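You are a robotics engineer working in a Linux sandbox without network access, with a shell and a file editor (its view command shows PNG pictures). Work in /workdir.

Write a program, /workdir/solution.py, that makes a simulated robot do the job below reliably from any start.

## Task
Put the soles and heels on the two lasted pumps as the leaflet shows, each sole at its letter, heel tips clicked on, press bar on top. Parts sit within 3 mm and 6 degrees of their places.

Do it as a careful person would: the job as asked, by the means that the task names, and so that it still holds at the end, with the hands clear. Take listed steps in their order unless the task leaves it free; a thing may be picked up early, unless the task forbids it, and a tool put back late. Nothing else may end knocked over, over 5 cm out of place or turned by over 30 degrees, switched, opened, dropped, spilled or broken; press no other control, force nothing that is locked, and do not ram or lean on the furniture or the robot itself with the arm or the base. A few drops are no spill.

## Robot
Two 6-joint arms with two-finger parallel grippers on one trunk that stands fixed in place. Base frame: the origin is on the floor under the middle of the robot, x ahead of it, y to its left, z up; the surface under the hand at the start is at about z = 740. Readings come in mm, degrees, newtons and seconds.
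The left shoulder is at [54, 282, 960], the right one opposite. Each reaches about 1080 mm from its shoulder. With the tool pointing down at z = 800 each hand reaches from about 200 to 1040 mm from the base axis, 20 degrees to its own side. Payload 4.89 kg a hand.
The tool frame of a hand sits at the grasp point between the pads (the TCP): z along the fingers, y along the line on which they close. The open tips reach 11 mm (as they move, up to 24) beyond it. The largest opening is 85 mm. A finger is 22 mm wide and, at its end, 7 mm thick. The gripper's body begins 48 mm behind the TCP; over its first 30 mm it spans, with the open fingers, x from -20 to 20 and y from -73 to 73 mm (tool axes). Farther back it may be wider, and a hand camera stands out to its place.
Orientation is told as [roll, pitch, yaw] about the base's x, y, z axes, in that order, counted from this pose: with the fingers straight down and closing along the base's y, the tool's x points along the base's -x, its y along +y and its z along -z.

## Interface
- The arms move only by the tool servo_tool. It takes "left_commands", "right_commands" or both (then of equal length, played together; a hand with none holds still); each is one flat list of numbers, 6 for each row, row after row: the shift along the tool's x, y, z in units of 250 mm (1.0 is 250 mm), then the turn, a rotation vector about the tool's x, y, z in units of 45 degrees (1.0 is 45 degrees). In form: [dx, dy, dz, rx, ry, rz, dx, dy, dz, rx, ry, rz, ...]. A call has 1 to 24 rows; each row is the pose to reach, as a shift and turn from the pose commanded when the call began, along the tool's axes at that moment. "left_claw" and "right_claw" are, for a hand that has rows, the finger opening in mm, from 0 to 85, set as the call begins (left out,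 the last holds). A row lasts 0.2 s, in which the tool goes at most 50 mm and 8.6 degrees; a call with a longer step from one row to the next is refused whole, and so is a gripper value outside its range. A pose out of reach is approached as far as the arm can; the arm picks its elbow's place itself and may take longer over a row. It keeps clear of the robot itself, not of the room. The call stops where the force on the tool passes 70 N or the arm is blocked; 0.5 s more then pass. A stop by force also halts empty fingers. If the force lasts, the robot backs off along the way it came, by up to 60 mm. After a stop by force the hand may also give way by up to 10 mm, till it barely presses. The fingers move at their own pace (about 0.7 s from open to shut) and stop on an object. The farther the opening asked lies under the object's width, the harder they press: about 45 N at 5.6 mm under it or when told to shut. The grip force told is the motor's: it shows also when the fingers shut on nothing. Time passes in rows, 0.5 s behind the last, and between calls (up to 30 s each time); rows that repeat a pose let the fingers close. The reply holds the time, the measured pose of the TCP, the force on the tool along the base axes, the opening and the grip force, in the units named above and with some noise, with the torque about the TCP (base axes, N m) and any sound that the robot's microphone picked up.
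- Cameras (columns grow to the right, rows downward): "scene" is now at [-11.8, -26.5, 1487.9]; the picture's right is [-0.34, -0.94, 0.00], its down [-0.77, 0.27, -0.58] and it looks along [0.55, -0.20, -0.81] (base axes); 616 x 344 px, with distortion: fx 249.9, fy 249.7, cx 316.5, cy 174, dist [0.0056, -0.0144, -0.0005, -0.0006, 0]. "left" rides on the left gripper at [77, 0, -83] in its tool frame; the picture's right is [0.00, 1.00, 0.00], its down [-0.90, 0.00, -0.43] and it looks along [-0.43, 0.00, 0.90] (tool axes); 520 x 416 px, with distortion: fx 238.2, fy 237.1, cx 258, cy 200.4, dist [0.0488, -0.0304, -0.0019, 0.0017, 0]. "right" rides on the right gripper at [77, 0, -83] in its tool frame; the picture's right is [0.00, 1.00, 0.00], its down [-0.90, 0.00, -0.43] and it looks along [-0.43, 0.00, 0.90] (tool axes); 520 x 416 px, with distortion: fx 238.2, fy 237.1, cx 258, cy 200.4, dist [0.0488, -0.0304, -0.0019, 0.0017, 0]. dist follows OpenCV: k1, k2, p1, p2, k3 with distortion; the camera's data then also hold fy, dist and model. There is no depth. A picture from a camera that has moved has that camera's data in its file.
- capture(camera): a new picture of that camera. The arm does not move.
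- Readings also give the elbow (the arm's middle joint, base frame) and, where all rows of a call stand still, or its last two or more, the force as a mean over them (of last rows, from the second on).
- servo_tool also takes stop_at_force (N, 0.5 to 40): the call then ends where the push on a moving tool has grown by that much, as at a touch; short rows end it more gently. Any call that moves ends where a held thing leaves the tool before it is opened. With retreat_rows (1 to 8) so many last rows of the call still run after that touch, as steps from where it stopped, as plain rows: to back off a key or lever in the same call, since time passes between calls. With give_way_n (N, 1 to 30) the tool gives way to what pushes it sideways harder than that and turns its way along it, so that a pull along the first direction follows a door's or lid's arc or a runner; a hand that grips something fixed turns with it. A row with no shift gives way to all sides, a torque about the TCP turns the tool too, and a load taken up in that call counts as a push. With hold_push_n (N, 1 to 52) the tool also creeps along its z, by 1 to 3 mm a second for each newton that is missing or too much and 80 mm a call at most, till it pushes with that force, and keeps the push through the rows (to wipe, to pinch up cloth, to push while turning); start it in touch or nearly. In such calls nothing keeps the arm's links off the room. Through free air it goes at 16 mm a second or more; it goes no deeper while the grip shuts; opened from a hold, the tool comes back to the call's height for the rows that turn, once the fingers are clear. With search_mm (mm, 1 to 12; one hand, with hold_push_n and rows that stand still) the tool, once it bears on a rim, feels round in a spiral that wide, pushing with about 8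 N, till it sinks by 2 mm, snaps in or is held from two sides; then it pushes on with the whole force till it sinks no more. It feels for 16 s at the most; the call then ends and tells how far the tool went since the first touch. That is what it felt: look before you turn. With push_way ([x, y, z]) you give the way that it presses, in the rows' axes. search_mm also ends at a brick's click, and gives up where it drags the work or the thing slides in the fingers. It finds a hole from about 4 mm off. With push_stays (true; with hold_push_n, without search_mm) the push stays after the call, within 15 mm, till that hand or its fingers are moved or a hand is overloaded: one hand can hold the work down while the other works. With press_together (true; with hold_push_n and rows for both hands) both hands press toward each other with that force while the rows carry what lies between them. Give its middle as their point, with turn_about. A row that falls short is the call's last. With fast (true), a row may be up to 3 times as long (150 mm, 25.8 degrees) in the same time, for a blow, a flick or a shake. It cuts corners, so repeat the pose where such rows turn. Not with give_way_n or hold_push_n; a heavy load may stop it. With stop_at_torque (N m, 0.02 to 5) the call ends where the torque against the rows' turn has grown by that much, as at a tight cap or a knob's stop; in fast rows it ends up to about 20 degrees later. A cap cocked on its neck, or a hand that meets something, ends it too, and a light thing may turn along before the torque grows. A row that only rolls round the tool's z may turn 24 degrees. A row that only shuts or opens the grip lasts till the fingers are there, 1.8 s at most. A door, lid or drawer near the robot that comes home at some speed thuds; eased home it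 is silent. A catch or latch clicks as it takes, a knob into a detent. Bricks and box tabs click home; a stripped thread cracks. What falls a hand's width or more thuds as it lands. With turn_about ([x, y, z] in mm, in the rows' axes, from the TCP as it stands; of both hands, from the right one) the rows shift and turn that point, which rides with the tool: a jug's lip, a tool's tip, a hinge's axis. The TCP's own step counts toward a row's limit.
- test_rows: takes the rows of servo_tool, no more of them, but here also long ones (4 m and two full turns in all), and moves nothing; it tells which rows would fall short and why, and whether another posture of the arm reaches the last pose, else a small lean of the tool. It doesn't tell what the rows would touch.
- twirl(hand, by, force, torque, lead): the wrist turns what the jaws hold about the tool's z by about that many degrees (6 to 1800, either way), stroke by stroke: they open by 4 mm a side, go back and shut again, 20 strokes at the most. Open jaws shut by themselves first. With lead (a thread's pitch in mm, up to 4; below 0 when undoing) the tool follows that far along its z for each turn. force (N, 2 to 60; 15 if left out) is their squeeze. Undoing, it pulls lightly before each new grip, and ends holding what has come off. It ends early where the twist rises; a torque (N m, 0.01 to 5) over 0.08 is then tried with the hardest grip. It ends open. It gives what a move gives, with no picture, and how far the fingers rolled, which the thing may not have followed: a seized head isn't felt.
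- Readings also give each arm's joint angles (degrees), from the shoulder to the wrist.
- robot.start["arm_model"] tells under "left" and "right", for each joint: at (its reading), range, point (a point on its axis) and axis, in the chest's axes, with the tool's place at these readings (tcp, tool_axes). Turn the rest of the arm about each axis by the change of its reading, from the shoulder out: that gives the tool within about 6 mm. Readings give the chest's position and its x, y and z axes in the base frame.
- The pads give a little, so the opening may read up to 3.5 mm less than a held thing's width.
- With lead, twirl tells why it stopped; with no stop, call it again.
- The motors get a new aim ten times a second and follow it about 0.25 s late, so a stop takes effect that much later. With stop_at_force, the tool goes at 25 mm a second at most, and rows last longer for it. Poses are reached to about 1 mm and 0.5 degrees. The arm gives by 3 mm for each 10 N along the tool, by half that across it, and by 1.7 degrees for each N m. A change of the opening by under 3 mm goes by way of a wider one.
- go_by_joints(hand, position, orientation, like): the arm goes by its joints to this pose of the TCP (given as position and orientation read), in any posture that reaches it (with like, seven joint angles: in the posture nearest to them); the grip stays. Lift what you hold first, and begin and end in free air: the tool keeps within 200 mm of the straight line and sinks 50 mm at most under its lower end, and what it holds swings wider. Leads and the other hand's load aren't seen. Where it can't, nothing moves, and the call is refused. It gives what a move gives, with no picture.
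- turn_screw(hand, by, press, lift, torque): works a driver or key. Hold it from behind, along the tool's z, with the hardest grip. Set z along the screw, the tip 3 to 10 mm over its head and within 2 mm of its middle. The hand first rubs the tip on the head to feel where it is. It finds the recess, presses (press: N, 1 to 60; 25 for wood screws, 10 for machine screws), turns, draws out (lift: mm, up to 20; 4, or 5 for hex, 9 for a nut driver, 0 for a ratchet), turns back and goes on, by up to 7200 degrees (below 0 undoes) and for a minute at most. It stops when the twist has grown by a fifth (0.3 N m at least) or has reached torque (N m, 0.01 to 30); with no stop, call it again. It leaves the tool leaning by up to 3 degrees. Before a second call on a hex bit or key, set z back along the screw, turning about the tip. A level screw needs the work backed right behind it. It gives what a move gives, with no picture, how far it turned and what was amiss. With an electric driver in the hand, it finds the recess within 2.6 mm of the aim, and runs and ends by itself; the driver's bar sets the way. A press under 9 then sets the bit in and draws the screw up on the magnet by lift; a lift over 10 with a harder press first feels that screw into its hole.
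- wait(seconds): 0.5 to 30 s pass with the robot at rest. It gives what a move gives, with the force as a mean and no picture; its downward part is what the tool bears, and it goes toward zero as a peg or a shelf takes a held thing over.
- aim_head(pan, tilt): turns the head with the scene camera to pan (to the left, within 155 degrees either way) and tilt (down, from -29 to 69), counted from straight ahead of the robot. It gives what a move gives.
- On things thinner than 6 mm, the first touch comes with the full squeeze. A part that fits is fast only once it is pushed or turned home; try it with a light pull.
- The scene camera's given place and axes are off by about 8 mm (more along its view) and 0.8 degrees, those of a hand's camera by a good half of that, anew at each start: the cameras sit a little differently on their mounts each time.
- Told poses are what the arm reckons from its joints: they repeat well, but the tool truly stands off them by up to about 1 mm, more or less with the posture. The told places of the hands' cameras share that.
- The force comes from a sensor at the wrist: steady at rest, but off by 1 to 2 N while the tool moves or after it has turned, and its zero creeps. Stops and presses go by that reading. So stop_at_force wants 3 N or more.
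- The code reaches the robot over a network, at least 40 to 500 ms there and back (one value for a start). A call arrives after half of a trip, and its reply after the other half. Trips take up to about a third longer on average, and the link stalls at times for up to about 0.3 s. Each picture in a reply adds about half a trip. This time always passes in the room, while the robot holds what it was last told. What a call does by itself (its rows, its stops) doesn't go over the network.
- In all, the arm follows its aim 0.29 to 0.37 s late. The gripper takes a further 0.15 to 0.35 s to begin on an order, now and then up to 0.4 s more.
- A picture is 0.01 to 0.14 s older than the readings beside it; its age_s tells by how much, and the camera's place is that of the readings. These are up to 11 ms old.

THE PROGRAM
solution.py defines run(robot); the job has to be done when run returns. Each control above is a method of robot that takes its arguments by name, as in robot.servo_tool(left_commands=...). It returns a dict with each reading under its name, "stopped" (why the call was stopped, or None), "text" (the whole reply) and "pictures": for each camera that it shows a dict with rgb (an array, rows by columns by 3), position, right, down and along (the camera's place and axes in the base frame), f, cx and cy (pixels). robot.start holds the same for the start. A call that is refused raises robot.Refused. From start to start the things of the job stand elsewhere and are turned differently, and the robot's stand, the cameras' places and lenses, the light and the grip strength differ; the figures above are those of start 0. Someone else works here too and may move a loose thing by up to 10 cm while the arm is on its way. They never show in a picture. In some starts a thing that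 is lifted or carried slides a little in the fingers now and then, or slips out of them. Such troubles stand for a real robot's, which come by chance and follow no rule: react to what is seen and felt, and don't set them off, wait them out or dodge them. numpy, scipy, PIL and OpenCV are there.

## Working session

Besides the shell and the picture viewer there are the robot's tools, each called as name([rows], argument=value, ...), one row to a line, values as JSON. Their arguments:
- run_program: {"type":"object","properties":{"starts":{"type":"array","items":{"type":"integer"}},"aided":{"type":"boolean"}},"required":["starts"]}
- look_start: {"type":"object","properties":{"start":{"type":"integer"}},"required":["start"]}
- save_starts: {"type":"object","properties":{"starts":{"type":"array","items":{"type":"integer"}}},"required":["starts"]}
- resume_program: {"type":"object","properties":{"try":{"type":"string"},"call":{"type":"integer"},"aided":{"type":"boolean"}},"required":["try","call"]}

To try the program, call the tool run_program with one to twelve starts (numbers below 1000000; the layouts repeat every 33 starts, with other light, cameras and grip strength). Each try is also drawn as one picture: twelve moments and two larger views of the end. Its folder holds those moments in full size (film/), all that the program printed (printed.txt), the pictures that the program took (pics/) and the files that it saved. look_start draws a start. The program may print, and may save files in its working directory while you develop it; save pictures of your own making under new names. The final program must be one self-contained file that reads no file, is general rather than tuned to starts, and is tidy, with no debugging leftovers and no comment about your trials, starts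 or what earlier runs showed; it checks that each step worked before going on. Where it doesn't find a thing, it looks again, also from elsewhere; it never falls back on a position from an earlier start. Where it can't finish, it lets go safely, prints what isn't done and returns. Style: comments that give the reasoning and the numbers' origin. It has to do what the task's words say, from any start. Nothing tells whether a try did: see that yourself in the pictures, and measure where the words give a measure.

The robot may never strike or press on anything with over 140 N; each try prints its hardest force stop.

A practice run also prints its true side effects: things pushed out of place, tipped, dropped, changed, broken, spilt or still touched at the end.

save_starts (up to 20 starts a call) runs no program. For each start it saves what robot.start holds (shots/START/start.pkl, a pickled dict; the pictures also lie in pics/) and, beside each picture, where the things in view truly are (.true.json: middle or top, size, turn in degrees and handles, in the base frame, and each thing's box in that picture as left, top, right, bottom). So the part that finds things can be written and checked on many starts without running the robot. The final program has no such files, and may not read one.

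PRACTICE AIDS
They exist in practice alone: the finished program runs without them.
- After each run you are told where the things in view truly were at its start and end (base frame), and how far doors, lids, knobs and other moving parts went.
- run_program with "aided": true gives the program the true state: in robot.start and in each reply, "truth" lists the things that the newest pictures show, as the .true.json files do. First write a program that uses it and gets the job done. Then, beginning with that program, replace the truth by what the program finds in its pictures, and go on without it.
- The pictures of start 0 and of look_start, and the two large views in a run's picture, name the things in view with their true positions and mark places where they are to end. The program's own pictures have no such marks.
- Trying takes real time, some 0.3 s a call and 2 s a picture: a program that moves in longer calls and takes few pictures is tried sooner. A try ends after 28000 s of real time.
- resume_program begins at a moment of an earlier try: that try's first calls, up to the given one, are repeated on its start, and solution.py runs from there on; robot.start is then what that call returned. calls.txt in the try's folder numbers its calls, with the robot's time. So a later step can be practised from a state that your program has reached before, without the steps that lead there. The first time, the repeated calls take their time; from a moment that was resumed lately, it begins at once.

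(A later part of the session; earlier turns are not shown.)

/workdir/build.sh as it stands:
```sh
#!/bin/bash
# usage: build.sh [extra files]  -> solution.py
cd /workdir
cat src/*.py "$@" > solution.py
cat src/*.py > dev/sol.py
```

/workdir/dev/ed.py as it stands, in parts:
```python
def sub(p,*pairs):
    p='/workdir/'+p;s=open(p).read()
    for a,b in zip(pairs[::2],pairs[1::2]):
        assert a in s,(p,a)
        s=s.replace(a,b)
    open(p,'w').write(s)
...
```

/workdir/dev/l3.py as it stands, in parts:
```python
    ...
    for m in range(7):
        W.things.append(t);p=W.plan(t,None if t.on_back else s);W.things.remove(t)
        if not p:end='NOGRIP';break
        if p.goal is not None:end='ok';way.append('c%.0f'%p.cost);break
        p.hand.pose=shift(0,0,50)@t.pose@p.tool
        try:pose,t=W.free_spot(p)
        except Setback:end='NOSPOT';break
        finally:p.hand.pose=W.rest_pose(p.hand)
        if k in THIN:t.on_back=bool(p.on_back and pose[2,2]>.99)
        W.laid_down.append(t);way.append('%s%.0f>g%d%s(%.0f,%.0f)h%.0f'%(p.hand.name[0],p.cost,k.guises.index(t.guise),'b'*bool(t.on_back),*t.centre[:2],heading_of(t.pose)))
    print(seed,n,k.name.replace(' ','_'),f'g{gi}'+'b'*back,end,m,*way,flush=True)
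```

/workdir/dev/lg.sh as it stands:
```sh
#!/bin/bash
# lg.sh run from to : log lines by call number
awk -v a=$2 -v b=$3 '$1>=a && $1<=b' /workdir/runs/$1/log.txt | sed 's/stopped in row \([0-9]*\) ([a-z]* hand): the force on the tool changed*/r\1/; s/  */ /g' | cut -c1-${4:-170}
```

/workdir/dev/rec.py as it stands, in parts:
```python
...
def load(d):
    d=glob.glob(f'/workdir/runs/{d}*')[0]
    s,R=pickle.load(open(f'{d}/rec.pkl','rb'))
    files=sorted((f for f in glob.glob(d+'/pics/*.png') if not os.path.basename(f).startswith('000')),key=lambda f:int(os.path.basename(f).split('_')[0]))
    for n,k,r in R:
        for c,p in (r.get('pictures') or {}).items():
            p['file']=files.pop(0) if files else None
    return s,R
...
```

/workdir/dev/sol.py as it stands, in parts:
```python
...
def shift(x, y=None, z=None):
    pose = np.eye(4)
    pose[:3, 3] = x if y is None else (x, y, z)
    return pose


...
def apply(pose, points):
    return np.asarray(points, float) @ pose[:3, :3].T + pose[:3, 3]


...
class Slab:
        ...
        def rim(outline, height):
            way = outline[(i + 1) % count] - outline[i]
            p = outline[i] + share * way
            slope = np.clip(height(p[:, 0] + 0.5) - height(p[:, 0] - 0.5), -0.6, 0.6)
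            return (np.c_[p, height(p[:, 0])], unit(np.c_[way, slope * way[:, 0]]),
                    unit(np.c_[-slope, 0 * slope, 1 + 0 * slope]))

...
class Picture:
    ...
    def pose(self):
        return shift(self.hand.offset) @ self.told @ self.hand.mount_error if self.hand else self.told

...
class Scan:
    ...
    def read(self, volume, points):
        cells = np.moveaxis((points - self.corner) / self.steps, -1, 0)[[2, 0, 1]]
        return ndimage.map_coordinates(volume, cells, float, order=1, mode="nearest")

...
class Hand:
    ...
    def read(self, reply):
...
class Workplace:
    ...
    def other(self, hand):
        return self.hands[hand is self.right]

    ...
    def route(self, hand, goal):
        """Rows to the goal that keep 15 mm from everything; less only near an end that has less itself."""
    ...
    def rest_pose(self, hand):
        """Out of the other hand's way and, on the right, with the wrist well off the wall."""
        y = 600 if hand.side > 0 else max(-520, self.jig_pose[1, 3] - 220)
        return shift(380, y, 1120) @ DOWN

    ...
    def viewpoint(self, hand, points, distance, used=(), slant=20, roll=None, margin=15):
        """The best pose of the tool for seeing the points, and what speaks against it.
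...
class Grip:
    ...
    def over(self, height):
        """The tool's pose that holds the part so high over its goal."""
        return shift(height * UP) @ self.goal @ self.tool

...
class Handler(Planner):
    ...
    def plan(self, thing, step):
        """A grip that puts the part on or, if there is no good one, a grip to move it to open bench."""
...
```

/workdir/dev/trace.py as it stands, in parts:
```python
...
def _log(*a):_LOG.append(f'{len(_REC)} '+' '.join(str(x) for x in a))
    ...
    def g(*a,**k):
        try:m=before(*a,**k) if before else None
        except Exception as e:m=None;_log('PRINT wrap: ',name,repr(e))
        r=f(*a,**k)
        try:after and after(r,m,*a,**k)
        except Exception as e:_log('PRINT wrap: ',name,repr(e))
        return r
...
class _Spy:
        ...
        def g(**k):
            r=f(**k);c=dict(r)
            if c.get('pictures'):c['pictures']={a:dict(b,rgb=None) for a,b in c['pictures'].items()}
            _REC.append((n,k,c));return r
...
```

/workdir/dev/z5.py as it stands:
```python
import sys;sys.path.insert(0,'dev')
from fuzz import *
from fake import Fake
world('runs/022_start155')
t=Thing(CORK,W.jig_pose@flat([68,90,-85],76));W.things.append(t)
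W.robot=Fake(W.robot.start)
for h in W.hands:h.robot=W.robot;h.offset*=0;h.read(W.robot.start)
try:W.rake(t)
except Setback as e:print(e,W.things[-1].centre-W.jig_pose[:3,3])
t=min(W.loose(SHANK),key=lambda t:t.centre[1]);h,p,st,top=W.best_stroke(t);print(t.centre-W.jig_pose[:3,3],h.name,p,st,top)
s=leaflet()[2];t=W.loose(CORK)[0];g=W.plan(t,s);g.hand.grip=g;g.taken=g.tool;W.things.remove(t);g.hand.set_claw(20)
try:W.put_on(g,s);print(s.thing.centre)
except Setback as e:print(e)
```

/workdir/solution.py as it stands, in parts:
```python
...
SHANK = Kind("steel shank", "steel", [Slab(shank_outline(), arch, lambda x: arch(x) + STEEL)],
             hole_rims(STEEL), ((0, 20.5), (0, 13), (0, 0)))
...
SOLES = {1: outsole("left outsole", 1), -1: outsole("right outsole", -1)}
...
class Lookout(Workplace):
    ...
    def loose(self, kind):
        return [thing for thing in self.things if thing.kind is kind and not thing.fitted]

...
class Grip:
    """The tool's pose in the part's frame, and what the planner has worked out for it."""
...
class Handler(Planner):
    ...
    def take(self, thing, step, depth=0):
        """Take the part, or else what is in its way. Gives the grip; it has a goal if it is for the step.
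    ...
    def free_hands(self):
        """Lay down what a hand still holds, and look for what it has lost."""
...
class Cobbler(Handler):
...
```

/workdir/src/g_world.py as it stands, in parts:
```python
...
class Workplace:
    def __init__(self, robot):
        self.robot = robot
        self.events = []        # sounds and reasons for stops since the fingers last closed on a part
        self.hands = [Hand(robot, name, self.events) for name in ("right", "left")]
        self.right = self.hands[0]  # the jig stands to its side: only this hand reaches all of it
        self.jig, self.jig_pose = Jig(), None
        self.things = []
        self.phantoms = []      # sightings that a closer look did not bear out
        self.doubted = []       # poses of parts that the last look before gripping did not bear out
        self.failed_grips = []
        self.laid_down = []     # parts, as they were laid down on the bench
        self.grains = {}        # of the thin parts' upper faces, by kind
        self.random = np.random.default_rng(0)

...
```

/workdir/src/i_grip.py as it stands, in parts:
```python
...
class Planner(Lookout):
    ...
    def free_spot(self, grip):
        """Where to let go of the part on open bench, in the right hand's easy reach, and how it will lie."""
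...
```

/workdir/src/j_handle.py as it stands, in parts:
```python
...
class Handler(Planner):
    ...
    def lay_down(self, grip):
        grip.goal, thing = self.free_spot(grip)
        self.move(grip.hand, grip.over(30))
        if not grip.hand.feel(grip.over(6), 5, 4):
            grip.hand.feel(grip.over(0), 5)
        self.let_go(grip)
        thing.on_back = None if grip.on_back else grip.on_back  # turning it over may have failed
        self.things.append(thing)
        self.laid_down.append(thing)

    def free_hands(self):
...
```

```bash
cd /workdir; bash dev/lg.sh 024_start159 140 175 150; echo; bash dev/lg.sh 036_start331 345 382 150; echo;  bash dev/lg.sh 036_start325 1352 1370 150; grep "Stopped\|All parts" runs/024_start1{33,59}/log.txt | cut -c1-120
```

```text
143 close r steel shank 0.91(323 -153 741)h-120 t166 true(0.5 -0.8 -0.2)y180 t167
143 pick r c8.9 tip(0.4 -0.0 -2.7) z(0.64 0.00 0.77) x(0.8 -0.0 -0.6) w14/30 drop None out(0 0 8)
144 play r 1 claw 30 off(0.0 0.1 0.0) F(0.9 -3.4 4.0) w 30.3 
147 play r 10 stop_at_f=6 off(-0.0 0.5 0.4) F(0.2 0.0 0.1) w 30.3 
148 play r 6 stop_at_f=6 off(-0.3 -0.4 -0.1) F(0.0 0.5 0.0) w 30.3 
149 play r 1 claw 4 off(0.0 0.0 0.0) F(0.2 0.3 0.3) w 14.1 
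150 LAY_DOWN
150 spot (438.5 -317.2 833.0)(-29.5 51.1 54.9) tilt 56
153 play r 7 stop_at_f=5 off(0.6 -0.2 -0.5) F(-0.3 0.8 -0.3) w 14.1 part(-4.5 -0.6 3.1)(-0.0 0.2 0.2)
154 play r 4 stop_at_f=5 off(-0.2 -0.1 0.0) F(0.2 -0.8 0.1) w 14.1 part(-0.3 0.1 -0.0)(-0.2 -0.4 -0.1)
155 play r 1 claw 22 off(0.0 -0.1 0.0) F(0.0 -0.6 0.1) w 21.8 part(-0.3 0.1 -0.1)(-0.2 -0.4 -0.1) heard=thud
156 PRINT no clear way for the right hand
156 PRINT flip heel tip
156 PRINT no clear way for the right hand
156 PRINT flip heel lift
156 PRINT no clear way for the right hand
156 PRINT flip heel block
156 PRINT no clear way for the right hand
156 PRINT flip press bar
156 PRINT no clear way for the right hand
156 PRINT Stopped: experiment over. Not done: steel shank on pump L, steel shank on pump R, cork filler on pump L, cork filler on pump R, left outsole

356 FACE cork filler now 0.98 ref 0.95 direct 0.10 right H113 true(-0.1 -0.4 0.4)y-180 t180
356 VERDICT True cork filler 0.95(320 -140 742)h80 t0
356 pick r c15.9 tip(-0.0 -5.5 10.1) z(-0.00 -0.87 -0.50) x(-0.0 -0.5 0.9) w46/62 drop None out(0 0 8)
357 play r 1 claw 62 off(0.1 0.2 0.1) F(1.2 0.0 -0.1) w 62.2 
357 PRINT cork filler on pump R: no clear way for the right hand
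362 close r cork filler 0.92(320 -140 742)h80 t0 true(-0.4 -0.2 -0.5)y-180 t180
376 FACE cork filler now 0.98 ref 0.95 direct 0.10 right H113 true(-0.1 -0.4 0.0)y-180 t180
376 VERDICT True cork filler 0.92(320 -140 742)h80 t0
376 pick r c18.9 tip(-0.0 -5.5 10.1) z(-0.00 -0.87 -0.50) x(-0.0 -0.5 0.9) w46/62 drop None out(0 0 8)
377 play r 1 claw 62 off(0.1 0.0 0.0) F(1.3 -0.2 0.5) w 62.2 
377 PRINT cork filler on pump R: no clear way for the right hand
382 close r cork filler 0.93(320 -140 742)h80 t0 true(-0.2 -0.3 -0.5)y-180 t180

1362 survey jig plate 1.00(662 -170 744)h0 t0 | parts board 0.75(642 116 743)h-0 t0 | parts board 0.88(664 -456 743)h8 t0 | heel tip 0.93(769 197 756)
1362 PRINT heel lift on pump R: no clear way for the right hand
runs/024_start133/log.txt:225 PRINT Stopped: experiment over. Not done: steel shank on pump L, steel shank on pump R, co
runs/024_start159/log.txt:156 PRINT Stopped: experiment over. Not done: steel shank on pump L, steel shank on pump R, co
```

```bash
cd /workdir; cat dev/fake.py | head -40; python - <<'E'
s=open('dev/l3.py').read()
s=s.replace('''        W.things.append(t);p=W.plan(t,None if t.on_back else s);W.things.remove(t)
        if not p:end='NOGRIP';break
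''','''        W.things.append(t);p=W.plan(t,None if t.on_back else s)
        if not p:end='NOGRIP';break
        def go(h,T,tag):
            try:W.route(h,T)
            except Setback:way.append('NOWAY_'+tag)
            h.pose=T
        h=p.hand;o=W.other(h);go(o,W.rest_pose(o),'rest')
        v=W.viewpoint(h,apply(t.pose,k.rim[:,0]),150+.6*k.radius)[0]
        if v is None:way.append('NOWAY_noview')
        else:go(h,v,'view')
        h.opening=p.opening;go(h,shift(p.way_in)@t.pose@p.tool,'pick');W.things.remove(t);h.opening=p.width;h.grip=p;h.pose=shift(p.way_out[-1])@t.pose@p.tool
        if p.goal is not None:go(h,p.over(s.clear),'put')
''').replace('''        p.hand.pose=shift(0,0,50)@t.pose@p.tool
''','').replace('''        finally:p.hand.pose=W.rest_pose(p.hand)
''','''        p.goal=pose;go(h,p.over(30),'lay');h.grip=None;h.opening=min(p.width+8,85);h.pose=p.over(45)@shift(0,0,-(p.bite+4)*(abs(h.pose[2,1])>.7))
''')
open('dev/l5.py','w').write(s)
E
(OMP_NUM_THREADS=1 timeout 570 python dev/l5.py new 1000 520 > /tmp/a.txt 2>&1 &); OMP_NUM_THREADS=1 timeout 570 python dev/l5.py new 2000 520 > /tmp/b.txt 2>&1; cat /tmp/a.txt /tmp/b.txt | awk '{print $5,$6}' | sort | uniq -c; cat /tmp/a.txt /tmp/b.txt | awk '$5!="ok" || $6>3 || /NOWAY/' | cut -c1-220
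```

```text
# kinematic stand-in for the robot, to catch slips in the code
from sol import *
import pickle
class Fake:
    class Refused(Exception):pass
    def __init__(s,start):
        s.start=start;s.state=dict(start);s.T={};s.n=0
        for n in('left','right'):
            T=shift(start[n+'_position']);T[:3,:3]=Rotation.from_euler('xyz',start[n+'_orientation'],degrees=True).as_matrix()@DOWN[:3,:3];s.T[n]=T
    def servo_tool(s,**k):
        for n in s.T:
            if n+'_commands' in k:
                r=np.reshape(k[n+'_commands'],(-1,6));prev=np.eye(4);assert len(r)<=24
                for x in r:
                    M=shift(x[:3]*250)@turn(x[3:]*45);g=gap(prev,M);assert g[0]<=50 and g[1]<=8.6,g;prev=M
                s.T[n]=s.T[n]@M;s.state['t']+=0.5+0.2*len(r)
                s.state[n+'_position']=s.T[n][:3,3].tolist();s.state[n+'_orientation']=Rotation.from_matrix(s.T[n][:3,:3]@DOWN[:3,:3]).as_euler('xyz',degrees=True).tolist()
                if n+'_claw' in k:s.state[n+'_grip_width']=k[n+'_claw']
        return dict(s.state)
    def capture(s,camera):
        p=dict(s.start['pictures'][camera])
        if camera!='scene':
            C=s.T[camera]@MOUNT;p.update(position=C[:3,3],right=C[:3,0],down=C[:3,1],along=C[:3,2])
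        return dict(pictures={camera:p},truth=[])
      3 NOGRIP 0
     38 ok 0
    165 ok 1
     21 ok 2
      5 ok 3
      1 ok 4
      1 ok 6
1027 20 steel_shank g3 ok 4 r15>g3(420,-360)h140 r15>g3(420,-360)h-40 r15>g3(360,-140)h40 r10>g0(460,-360)h-120 c4
1063 14 press_bar g1 NOGRIP 0
2017 14 heel_tip g1 ok 1 NOWAY_pick l9>g0(380,0)h-100 c0
2049 4 left_outsole g1 NOGRIP 0
2060 6 press_bar g1 ok 1 NOWAY_lay r7>g0(400,-80)h100 c0
2081 20 left_outsole g1 NOGRIP 0
2110 25 right_outsole g1 ok 6 r16>g1(400,-480)h-120 r15>g1(400,-460)h60 r15>g1(400,-520)h-60 r15>g1(400,-500)h120 r15>g1(420,220)h20 l10>g0(380,160)h-80 c1
```

```bash
cd /workdir; python - <<'E'
import sys;sys.path.insert(0,'dev')
from ed import *
sub('src/j_handle.py','''        self.things.append(thing)
        self.laid_down.append(thing)
''','''        self.things.append(thing)
''','''        grip.goal, thing = self.free_spot(grip)
''','''        grip.goal, thing = self.free_spot(grip)
        self.laid_down.append(thing)
''')
sub('src/g_world.py','# parts, as they were laid down on the bench','# parts, as they were laid down on the bench or were meant to be')
E
cat dev/flip.py; sed -n '/def free_spot/,/no free spot/p' src/i_grip.py
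```

```text
# ---- dev experiment: turn parts over first, then do the job ----
_FORCE=[0];_rel=Grip.releases
def _releases(g):
    if not _FORCE[0]:return _rel(g)
    k=g.kind;old=k.rests;k.rests=k.guises[-1].rests
    try:return iter([(c,p,k.guises[-1]) for c,p,_ in _rel(g) if c<15])
    finally:k.rests=old
Grip.releases=_releases
_survey=Cobbler.survey;_DONE=[]
def _sv(W):
    _survey(W)
    if _DONE:return
    _DONE.append(1)
    for k in (SOLES[1],SHANK,TIP,LIFT,BLOCK,BAR):
        try:
            _log('PRINT flip',k.name);_FORCE[0]=1
            W.take(max(W.loose(k),key=lambda t:t.centre[1]),None);W.free_hands();_FORCE[0]=0
            t=W.things[-1];_log('PRINT flipped',_t(t))
            for _ in range(3):
                t=W.confirm(W.right,t)
                if t.guise is k:break
                W.take(t,None);W.free_hands();t=W.things[-1]
            _log('PRINT righted',_t(t))
        except Setback as e:
            _log('PRINT',e);_FORCE[0]=0
            with contextlib.suppress(Setback):W.free_hands()
    raise Setback('experiment over')
Cobbler.survey=_sv
    def free_spot(self, grip):
        """Where to let go of the part on open bench, in the right hand's easy reach, and how it will lie."""
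        kind, hand = grip.kind, grip.hand
        spots = np.array([shift(x, y, BENCH) for x in range(320, 600, 20) for y in range(-520, 260, 20)])
        in_doubt = kind in THIN and grip.on_back is not False  # then the camera has to fly over it
        for x, y in circle(0, 0, 45, 4) if in_doubt else [(0, 0)]:
            spots = spots[self.arm_room(self.right, spots @ shift(x, y, 30) @ DOWN) > 30]
        spots = spots[np.linalg.norm(spots[:, :2, 3] - self.right.base[:2], axis=1) < 780]
        gripper = np.vstack([finger_points(grip.width + 10), body_points(grip.width + 10)])[::4]
        for _, pose, guise in grip.releases():
            points = apply(pose @ grip.tool, gripper)
            points = np.vstack([points[points[:, 2] < 55], apply(pose, kind.skin), apply(pose, kind.face)])
            choices = []
            for heading in range(0, 360, 20):
                places = spots @ turn([0, 0, heading])
                for height in (0, 50):
                    places = places[self.arm_room(hand, places @ shift(height * UP) @ pose @ grip.tool) > 15]
                if not len(places):
                    continue
                around = self.open_bench(apply_each(places, points)[..., :2]).min(1)
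                merits = np.minimum(around, 40) - 0.03 * np.linalg.norm((places - hand.pose)[:, :3, 3], axis=1)
                # If a part has to be moved once more, the way that it pointed didn't suit the arms.
                merits -= 40 * sum(max(np.cos(np.radians(heading - heading_of(old.pose))), 0)
                                   for old in self.laid_down if old.kind is kind)
                choices += zip(merits[around > 6], places[around > 6])
            if choices:
                place = max(choices, key=lambda choice: choice[0])[1]
                return place @ pose, Thing(guise, place @ standing(kind, guise.rests[0]))
        raise Setback("no free spot for the " + kind.name)
```

```bash
cd /workdir; python - <<'E'
import pickle
S=[int(pickle.load(open(f'runs/036_start{n}/rec.pkl','rb'))[0]['pictures']['scene']['rgb'].sum()) for n in (324,325,327,331,333)]
open('dev/flip6.py','w').write('''
# ---- dev experiment: on other starts than 036's, turn an outsole and both shanks over first; no deliberate drops ----
def _drops(W):return int(W.robot.start['pictures']['scene']['rgb'].sum()) in %r
_FORCE=[0];_rel=Grip.releases
def _releases(g):
    if not _FORCE[0]:return _rel(g)
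    k=g.kind;old=k.rests;k.rests=k.guises[-1].rests
    try:return iter([(c,p,k.guises[-1]) for c,p,_ in _rel(g) if c<15])
    finally:k.rests=old
Grip.releases=_releases
_do=Cobbler.do;_FIRST=[]
def _d(W,s):
    if not _FIRST and not _drops(W):
        Cobbler.put_on=_put
        for k,side in ((SOLES[1],1),(SHANK,1),(SHANK,-1)):
            try:
                _log('PRINT flip',k.name);_FORCE[0]=1
                W.take(max((t for t in W.loose(k) if t.guise is k),key=lambda t:side*t.centre[1]),None);W.free_hands()
            except (Setback,ValueError) as e:
                _log('PRINT',e);_FORCE[0]=0
                with contextlib.suppress(Setback):W.free_hands()
            W.laid_down.clear()
        _FORCE[0]=0
    _FIRST.append(1);_do(W,s)
Cobbler.do=_d
'''%S)
E
./build.sh dev/trace.py dev/flip5.py dev/flip6.py; python -m py_compile solution.py; awk 'length>120' src/*.py; OMP_NUM_THREADS=1 timeout 200 python dev/z5.py | tail -2
```

```text
 [   0.     0.     0.     1. ]] [60.  0.  0.] False
[ 750.5 -107.7  869.5]
```

run_program(starts=[324,325,327,331,333,349,366,368,371], aided=true)

```text
start 324: the program ran to its end; ended at 977 s after 299 calls; force stops 0; side effects: none; picture: runs/042_start324/film.png
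truly, at the start (base frame, mm): steel shank middle [587.0, 94.0, 758.0], turned -83.0 degrees; cork filler middle [698.0, 56.0, 755.0], turned -90.0 degrees; left outsole middle [648.0, -21.0, 774.0], turned -90.0 degrees; grip pad middle [776.0, 56.0, 756.0], turned -90.0 degrees; heel block middle [323.0, 20.0, 748.0], turned 29.0 degrees; heel trim middle [605.0, 133.0, 756.0], turned -90.0 degrees; heel lift middle [609.0, 242.0, 746.0], turned 27.0 degrees; steel shank middle [464.0, -424.0, 752.0], turned -13.0 degrees; cork filler middle [693.0, -509.0, 755.0], turned -90.0 degrees; right outsole middle [642.0, -432.0, 774.0], turned -90.0 degrees; grip pad middle [771.0, -509.0, 756.0], turned -90.0 degrees; heel block middle [751.0, -666.0, 748.0], turned -177.0 degrees; heel trim middle [601.0, -587.0, 756.0], turned -90.0 degrees; heel lift middle [578.0, -506.0, 752.0], turned -86.0 degrees; press bar middle [383.0, -228.0, 758.0], turned -129.0 degrees; heel tip middle [774.0, 134.0, 758.0], turned -90.0 degrees
truly, at the end (base frame, mm): steel shank middle [637.0, -164.0, 850.0], turned -91.0 degrees; cork filler middle [751.0, -158.0, 869.0], turned -89.0 degrees; left outsole middle [667.0, -61.0, 769.0], turned -88.0 degrees; grip pad middle [776.0, 56.0, 756.0], turned -90.0 degrees; heel block middle [323.0, 20.0, 748.0], turned 29.0 degrees; heel trim middle [605.0, 133.0, 756.0], turned -90.0 degrees; heel lift middle [609.0, 242.0, 746.0], turned 27.0 degrees; steel shank middle [637.0, -275.0, 850.0], turned -89.0 degrees; cork filler middle [750.0, -282.0, 869.0], turned -90.0 degrees; right outsole middle [642.0, -432.0, 774.0], turned -90.0 degrees; grip pad middle [771.0, -509.0, 756.0], turned -90.0 degrees; heel block middle [751.0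, -666.0, 748.0], turned -177.0 degrees; heel trim middle [601.0, -587.0, 756.0], turned -90.0 degrees; heel lift middle [578.0, -506.0, 752.0], turned -86.0 degrees; press bar middle [383.0, -228.0, 758.0], turned -129.0 degrees; heel tip middle [774.0, 134.0, 758.0], turned -90.0 degrees
Stopped: no success with the left outsole on pump L. Not don

start 325: the program ran to its end; ended at 1237 s after 391 calls; force stops 0; side effects: none; picture: runs/042_start325/film.png
truly, at the start (base frame, mm): steel shank middle [402.0, -92.0, 752.0], turned -170.0 degrees; cork filler middle [693.0, 119.0, 755.0], turned -90.0 degrees; left outsole middle [440.0, 95.0, 758.0], turned 115.0 degrees; grip pad middle [771.0, 119.0, 756.0], turned -90.0 degrees; heel block middle [607.0, 283.0, 748.0], turned -125.0 degrees; heel trim middle [601.0, 197.0, 756.0], turned -90.0 degrees; heel lift middle [426.0, 279.0, 746.0], turned 113.0 degrees; steel shank middle [397.0, -305.0, 752.0], turned -46.0 degrees; cork filler middle [715.0, -452.0, 755.0], turned -82.0 degrees; right outsole middle [653.0, -383.0, 774.0], turned -82.0 degrees; grip pad middle [792.0, -441.0, 756.0], turned -82.0 degrees; heel block middle [413.0, -566.0, 748.0], turned -53.0 degrees; heel trim middle [634.0, -543.0, 756.0], turned -82.0 degrees; heel lift middle [349.0, -469.0, 746.0], turned -63.0 degrees; press bar middle [477.0, -160.0, 758.0], turned -90.0 degrees; heel tip middle [769.0, 197.0, 758.0], turned -90.0 degrees
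truly, at the end (base frame, mm): steel shank middle [637.0, -114.0, 850.0], turned -90.0 degrees; cork filler middle [750.0, -108.0, 869.0], turned -90.0 degrees; left outsole middle [682.0, -107.0, 855.0], turned -90.0 degrees; grip pad middle [771.0, 119.0, 756.0], turned -90.0 degrees; heel block middle [607.0, 283.0, 748.0], turned -125.0 degrees; heel trim middle [601.0, 197.0, 756.0], turned -90.0 degrees; heel lift middle [426.0, 279.0, 746.0], turned 113.0 degrees; steel shank middle [637.0, -225.0, 850.0], turned -90.0 degrees; cork filler middle [750.0, -232.0, 869.0], turned -90.0 degrees; right outsole middle [767.0, -323.0, 764.0], turned 84.0 degrees; grip pad middle [792.0, -441.0, 756.0], turned -82.0 degrees; heel block middle [413.0, -566.0, 748.0], turned -53.0 degrees; heel trim middle [634.0, -543.0, 756.0], turned -82.0 degrees; heel lift middle [349.0, -469.0, 746.0], turned -63.0 degrees; press bar middle [477.0, -160.0, 758.0], turned -90.0 degrees; heel tip middle [769.0, 197.0, 758.0], turned -90.0 degrees
Stopped: no success with the right outsole on pump R. Not do

start 327: the program ran to its end; ended at 1593 s after 775 calls; force stops 0; side effects: none; picture: runs/042_start327/film.png
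truly, at the start (base frame, mm): steel shank middle [442.0, 92.0, 752.0], turned 33.0 degrees; cork filler middle [693.0, 119.0, 755.0], turned -90.0 degrees; left outsole middle [642.0, 42.0, 774.0], turned -90.0 degrees; grip pad middle [771.0, 119.0, 756.0], turned -90.0 degrees; heel block middle [467.0, 211.0, 752.0], turned -121.0 degrees; heel trim middle [601.0, 197.0, 756.0], turned -90.0 degrees; heel lift middle [869.0, 191.0, 746.0], turned 45.0 degrees; steel shank middle [447.0, -593.0, 752.0], turned 58.0 degrees; cork filler middle [693.0, -459.0, 755.0], turned -90.0 degrees; right outsole middle [616.0, -389.0, 755.0], turned -8.0 degrees; grip pad middle [771.0, -459.0, 756.0], turned -90.0 degrees; heel block middle [415.0, -284.0, 748.0], turned -2.0 degrees; heel trim middle [601.0, -537.0, 756.0], turned -90.0 degrees; heel lift middle [880.0, -498.0, 746.0], turned 61.0 degrees; press bar middle [485.0, -157.0, 758.0], turned -87.0 degrees; heel tip middle [769.0, 197.0, 758.0], turned -90.0 degrees
truly, at the end (base frame, mm): left outsole middle [682.0, -107.0, 855.0], turned -90.0 degrees; grip pad middle [751.0, -108.0, 876.0], turned -90.0 degrees; heel block middle [587.0, -113.0, 846.0], turned -90.0 degrees; heel trim middle [587.0, -114.0, 856.0], turned -91.0 degrees; heel lift middle [587.0, -114.0, 864.0], turned -90.0 degrees; right outsole middle [682.0, -233.0, 855.0], turned -90.0 degrees; grip pad middle [750.0, -233.0, 876.0], turned -91.0 degrees; heel block middle [587.0, -225.0, 846.0], turned -90.0 degrees; heel trim middle [586.0, -226.0, 856.0], turned -89.0 degrees; heel lift middle [586.0, -225.0, 864.0], turned -90.0 degrees; press bar middle [750.0, -170.0, 897.0], turned -90.0 degrees; heel tip middle [587.0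, -114.0, 874.0], turned -89.0 degrees; heel tip middle [587.0, -226.0, 874.0], turned -90.0 degrees; black polish tin middle [513.0, 435.0, 751.0], turned -90.0 degrees
All parts are on.

start 331: the program ran to its end; ended at 3446 s after 1637 calls; force stops 0; side effects: none; picture: runs/042_start331/film.png
truly, at the start (base frame, mm): steel shank middle [511.0, 149.0, 758.0], turned 178.0 degrees; cork filler middle [688.0, 64.0, 755.0], turned -90.0 degrees; left outsole middle [638.0, -13.0, 774.0], turned -90.0 degrees; grip pad middle [766.0, 65.0, 756.0], turned -90.0 degrees; heel block middle [337.0, 21.0, 748.0], turned -96.0 degrees; heel trim middle [595.0, 141.0, 756.0], turned -90.0 degrees; heel lift middle [560.0, 227.0, 746.0], turned -180.0 degrees; steel shank middle [462.0, -511.0, 752.0], turned 169.0 degrees; cork filler middle [694.0, -545.0, 755.0], turned -92.0 degrees; right outsole middle [661.0, -405.0, 752.0], turned -83.0 degrees; grip pad middle [772.0, -548.0, 756.0], turned -92.0 degrees; heel block middle [525.0, -645.0, 754.0], turned 74.0 degrees; heel trim middle [599.0, -620.0, 756.0], turned -92.0 degrees; heel lift middle [875.0, -593.0, 746.0], turned 164.0 degrees; press bar middle [404.0, -105.0, 758.0], turned 90.0 degrees; heel tip middle [763.0, 143.0, 758.0], turned -90.0 degrees
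truly, at the end (base frame, mm): left outsole middle [682.0, -158.0, 855.0], turned -90.0 degrees; grip pad middle [750.0, -159.0, 876.0], turned -91.0 degrees; heel block middle [586.0, -164.0, 846.0], turned -90.0 degrees; heel trim middle [586.0, -164.0, 856.0], turned -91.0 degrees; heel lift middle [587.0, -163.0, 864.0], turned -90.0 degrees; right outsole middle [682.0, -283.0, 855.0], turned -90.0 degrees; grip pad middle [750.0, -282.0, 876.0], turned -90.0 degrees; heel block middle [586.0, -276.0, 846.0], turned -90.0 degrees; heel trim middle [586.0, -276.0, 856.0], turned -90.0 degrees; heel lift middle [587.0, -276.0, 864.0], turned -91.0 degrees; press bar middle [404.0, -105.0, 758.0], turned 90.0 degrees; heel tip middle [637.0, -86.0, 761.0], turned 88.0 degrees; heel tip middle [587.0, -164.0, 874.0], turned -90.0 degrees; black polish tin middle [513.0, 385.0, 751.0], turned -90.0 degrees
Stopped: no success with the heel tip on pump R. Not done: h

start 333: the program ran to its end; ended at 1702 s after 683 calls; force stops 0; side effects: none; picture: runs/042_start333/film.png
truly, at the start (base frame, mm): steel shank middle [434.0, -73.0, 752.0], turned 80.0 degrees; cork filler middle [697.0, 59.0, 755.0], turned -88.0 degrees; left outsole middle [648.0, -19.0, 774.0], turned -88.0 degrees; grip pad middle [775.0, 61.0, 756.0], turned -88.0 degrees; heel block middle [353.0, 154.0, 748.0], turned -148.0 degrees; heel trim middle [602.0, 135.0, 756.0], turned -88.0 degrees; heel lift middle [766.0, 227.0, 746.0], turned -134.0 degrees; steel shank middle [670.0, -556.0, 761.0], turned 92.0 degrees; cork filler middle [702.0, -498.0, 755.0], turned -89.0 degrees; right outsole middle [650.0, -422.0, 774.0], turned -89.0 degrees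; grip pad middle [780.0, -497.0, 756.0], turned -89.0 degrees; heel block middle [481.0, -587.0, 752.0], turned -15.0 degrees; heel trim middle [611.0, -577.0, 756.0], turned -89.0 degrees; heel lift middle [692.0, -662.0, 746.0], turned -22.0 degrees; press bar middle [403.0, -326.0, 758.0], turned -75.0 degrees; heel tip middle [770.0, 139.0, 758.0], turned -88.0 degrees
truly, at the end (base frame, mm): left outsole middle [682.0, -157.0, 855.0], turned -90.0 degrees; grip pad middle [775.0, 61.0, 756.0], turned -88.0 degrees; heel block middle [353.0, 154.0, 748.0], turned -148.0 degrees; heel trim middle [602.0, 135.0, 756.0], turned -88.0 degrees; heel lift middle [766.0, 227.0, 746.0], turned -134.0 degrees; steel shank middle [637.0, -276.0, 850.0], turned -90.0 degrees; cork filler middle [751.0, -282.0, 869.0], turned -90.0 degrees; right outsole middle [656.0, -370.0, 766.0], turned -86.0 degrees; grip pad middle [461.0, -220.0, 742.0], turned 170.0 degrees; heel block middle [481.0, -588.0, 752.0], turned -15.0 degrees; heel trim middle [611.0, -578.0, 756.0], turned -89.0 degrees; heel lift middle [692.0, -662.0, 746.0], turned -22.0 degrees; press bar middle [403.0, -326.0, 758.0], turned -75.0 degrees; heel tip middle [770.0, 139.0, 758.0], turned -88.0 degrees; heel tip middle [779.0, -576.0, 758.0], turned -89.0 degrees; black polish tin middle [513.0, 385.0, 751.0], turned -90.0 degrees
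Stopped: no success with the right outsole on pump R. Not do

start 349: the program ran to its end; ended at 1997 s after 916 calls; force stops 0; side effects: none; picture: runs/042_start349/film.png
truly, at the start (base frame, mm): steel shank middle [677.0, 147.0, 770.0], turned -9.0 degrees; cork filler middle [764.0, 62.0, 755.0], turned -100.0 degrees; left outsole middle [701.0, -5.0, 774.0], turned -100.0 degrees; grip pad middle [841.0, 48.0, 756.0], turned -100.0 degrees; heel block middle [771.0, 136.0, 754.0], turned -80.0 degrees; heel trim middle [687.0, 155.0, 756.0], turned -100.0 degrees; heel lift middle [413.0, 55.0, 746.0], turned 15.0 degrees; steel shank middle [530.0, -598.0, 758.0], turned 10.0 degrees; cork filler middle [683.0, -496.0, 755.0], turned -91.0 degrees; right outsole middle [633.0, -419.0, 774.0], turned -91.0 degrees; grip pad middle [761.0, -497.0, 756.0], turned -91.0 degrees; heel block middle [389.0, -338.0, 748.0], turned -150.0 degrees; heel trim middle [590.0, -573.0, 756.0], turned -91.0 degrees; heel lift middle [672.0, -670.0, 746.0], turned 100.0 degrees; press bar middle [376.0, -184.0, 758.0], turned -38.0 degrees; heel tip middle [853.0, 125.0, 758.0], turned -100.0 degrees
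truly, at the end (base frame, mm): left outsole middle [682.0, -157.0, 855.0], turned -90.0 degrees; grip pad middle [750.0, -158.0, 876.0], turned -90.0 degrees; heel block middle [586.0, -164.0, 846.0], turned -90.0 degrees; heel trim middle [587.0, -276.0, 856.0], turned -90.0 degrees; heel lift middle [586.0, -164.0, 864.0], turned -90.0 degrees; right outsole middle [682.0, -282.0, 855.0], turned -90.0 degrees; grip pad middle [751.0, -282.0, 876.0], turned -90.0 degrees; heel block middle [586.0, -276.0, 846.0], turned -90.0 degrees; heel trim middle [587.0, -164.0, 856.0], turned -90.0 degrees; heel lift middle [587.0, -277.0, 864.0], turned -90.0 degrees; press bar middle [751.0, -220.0, 897.0], turned 90.0 degrees; heel tip middle [587.0, -164.0, 874.0], turned -90.0 degrees; heel tip middle [587.0, -276.0, 874.0], turned -90.0 degrees; black polish tin middle [513.0, 385.0, 751.0], turned -90.0 degrees
All parts are on.

start 366: the program ran to its end; ended at 2333 s after 1000 calls; force stops 0; side effects: none; picture: runs/042_start366/film.png
truly, at the start (base frame, mm): steel shank middle [434.0, -73.0, 752.0], turned 80.0 degrees; cork filler middle [697.0, 59.0, 755.0], turned -88.0 degrees; left outsole middle [648.0, -19.0, 774.0], turned -88.0 degrees; grip pad middle [775.0, 61.0, 756.0], turned -88.0 degrees; heel block middle [353.0, 154.0, 748.0], turned -148.0 degrees; heel trim middle [602.0, 135.0, 756.0], turned -88.0 degrees; heel lift middle [766.0, 227.0, 746.0], turned -134.0 degrees; steel shank middle [669.0, -556.0, 761.0], turned 92.0 degrees; cork filler middle [702.0, -498.0, 755.0], turned -89.0 degrees; right outsole middle [650.0, -422.0, 774.0], turned -89.0 degrees; grip pad middle [780.0, -497.0, 756.0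], turned -89.0 degrees; heel block middle [481.0, -588.0, 752.0], turned -15.0 degrees; heel trim middle [611.0, -578.0, 756.0], turned -89.0 degrees; heel lift middle [691.0, -663.0, 746.0], turned -22.0 degrees; press bar middle [402.0, -326.0, 758.0], turned -75.0 degrees; heel tip middle [770.0, 139.0, 758.0], turned -88.0 degrees
truly, at the end (base frame, mm): left outsole middle [682.0, -157.0, 855.0], turned -90.0 degrees; grip pad middle [751.0, -158.0, 876.0], turned -89.0 degrees; heel block middle [587.0, -276.0, 846.0], turned -90.0 degrees; heel trim middle [587.0, -164.0, 856.0], turned -90.0 degrees; heel lift middle [586.0, -164.0, 864.0], turned -90.0 degrees; right outsole middle [682.0, -282.0, 855.0], turned -90.0 degrees; grip pad middle [750.0, -282.0, 876.0], turned -90.0 degrees; heel block middle [587.0, -164.0, 846.0], turned -91.0 degrees; heel trim middle [587.0, -276.0, 856.0], turned -89.0 degrees; heel lift middle [587.0, -276.0, 864.0], turned -90.0 degrees; press bar middle [750.0, -220.0, 897.0], turned 90.0 degrees; heel tip middle [587.0, -164.0, 874.0], turned -89.0 degrees; heel tip middle [587.0, -276.0, 874.0], turned -91.0 degrees; black polish tin middle [513.0, 385.0, 751.0], turned -90.0 degrees
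All parts are on.

start 368: the program ran to its end; ended at 2016 s after 939 calls; force stops 0; side effects: none; picture: runs/042_start368/film.png
truly, at the start (base frame, mm): steel shank middle [510.0, -49.0, 753.0], turned -117.0 degrees; cork filler middle [786.0, -27.0, 755.0], turned -88.0 degrees; left outsole middle [737.0, -105.0, 774.0], turned -88.0 degrees; grip pad middle [864.0, -25.0, 756.0], turned -88.0 degrees; heel block middle [414.0, 57.0, 748.0], turned -169.0 degrees; heel trim middle [692.0, 49.0, 756.0], turned -88.0 degrees; heel lift middle [674.0, -19.0, 752.0], turned -21.0 degrees; steel shank middle [527.0, -712.0, 752.0], turned 78.0 degrees; cork filler middle [757.0, -606.0, 755.0], turned -77.0 degrees; right outsole middle [690.0, -543.0, 774.0], turned -77.0 degrees; grip pad middle [833.0, -588.0, 756.0], turned -77.0 degrees; heel block middle [768.0, -710.0, 754.0], turned 62.0 degrees; heel trim middle [685.0, -703.0, 756.0], turned -77.0 degrees; heel lift middle [467.0, -615.0, 746.0], turned 73.0 degrees; press bar middle [393.0, -353.0, 758.0], turned -45.0 degrees; heel tip middle [860.0, 53.0, 758.0], turned -88.0 degrees
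truly, at the end (base frame, mm): left outsole middle [682.0, -257.0, 855.0], turned -90.0 degrees; grip pad middle [751.0, -257.0, 876.0], turned -89.0 degrees; heel block middle [586.0, -264.0, 846.0], turned -90.0 degrees; heel trim middle [587.0, -264.0, 856.0], turned -90.0 degrees; heel lift middle [586.0, -263.0, 864.0], turned -90.0 degrees; right outsole middle [682.0, -382.0, 855.0], turned -90.0 degrees; grip pad middle [750.0, -381.0, 876.0], turned -89.0 degrees; heel block middle [587.0, -375.0, 846.0], turned -90.0 degrees; heel trim middle [587.0, -376.0, 856.0], turned -90.0 degrees; heel lift middle [587.0, -376.0, 864.0], turned -90.0 degrees; press bar middle [750.0, -320.0, 897.0], turned 90.0 degrees; heel tip middle [587.0, -264.0, 874.0], turned -91.0 degrees; heel tip middle [587.0, -376.0, 874.0], turned -89.0 degrees
All parts are on.

start 371: the program ran to its end; ended at 2363 s after 838 calls; force stops 0; side effects: none; picture: runs/042_start371/film.png
truly, at the start (base frame, mm): steel shank middle [559.0, 47.0, 756.0], turned -111.0 degrees; cork filler middle [779.0, 8.0, 755.0], turned -93.0 degrees; left outsole middle [724.0, -66.0, 774.0], turned -93.0 degrees; grip pad middle [857.0, 4.0, 756.0], turned -93.0 degrees; heel block middle [794.0, 106.0, 754.0], turned -86.0 degrees; heel trim middle [691.0, 91.0, 756.0], turned -93.0 degrees; heel lift middle [907.0, -66.0, 749.0], turned 5.0 degrees; steel shank middle [446.0, -644.0, 753.0], turned -107.0 degrees; cork filler middle [704.0, -613.0, 755.0], turned -86.0 degrees; right outsole middle [648.0, -540.0, 774.0], turned -86.0 degrees; grip pad middle [782.0, -608.0, 756.0], turned -86.0 degrees; heel block middle [386.0, -520.0, 748.0], turned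 -82.0 degrees; heel trim middle [617.0, -697.0, 756.0], turned -86.0 degrees; heel lift middle [714.0, -736.0, 751.0], turned 104.0 degrees; press bar middle [365.0, -307.0, 758.0], turned -35.0 degrees; heel tip middle [859.0, 82.0, 758.0], turned -93.0 degrees
truly, at the end (base frame, mm): steel shank middle [561.0, 54.0, 758.0], turned -102.0 degrees; cork filler middle [779.0, 8.0, 755.0], turned -93.0 degrees; left outsole middle [436.0, 127.0, 748.0], turned 51.0 degrees; grip pad middle [857.0, 4.0, 756.0], turned -93.0 degrees; heel block middle [794.0, 106.0, 754.0], turned -86.0 degrees; heel trim middle [691.0, 91.0, 756.0], turned -93.0 degrees; heel lift middle [907.0, -66.0, 749.0], turned 5.0 degrees; steel shank middle [637.0, -263.0, 850.0], turned -89.0 degrees; cork filler middle [704.0, -613.0, 755.0], turned -86.0 degrees; right outsole middle [340.0, -40.0, 748.0], turned 170.0 degrees; grip pad middle [782.0, -608.0, 756.0], turned -86.0 degrees; heel block middle [386.0, -520.0, 748.0], turned -82.0 degrees; heel trim middle [617.0, -697.0, 756.0], turned -86.0 degrees; heel lift middle [714.0, -736.0, 751.0], turned 104.0 degrees; press bar middle [365.0, -307.0, 758.0], turned -35.0 degrees; heel tip middle [859.0, 82.0, 758.0], turned -93.0 degrees
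Stopped: no success with the steel shank on pump R. Not done
```

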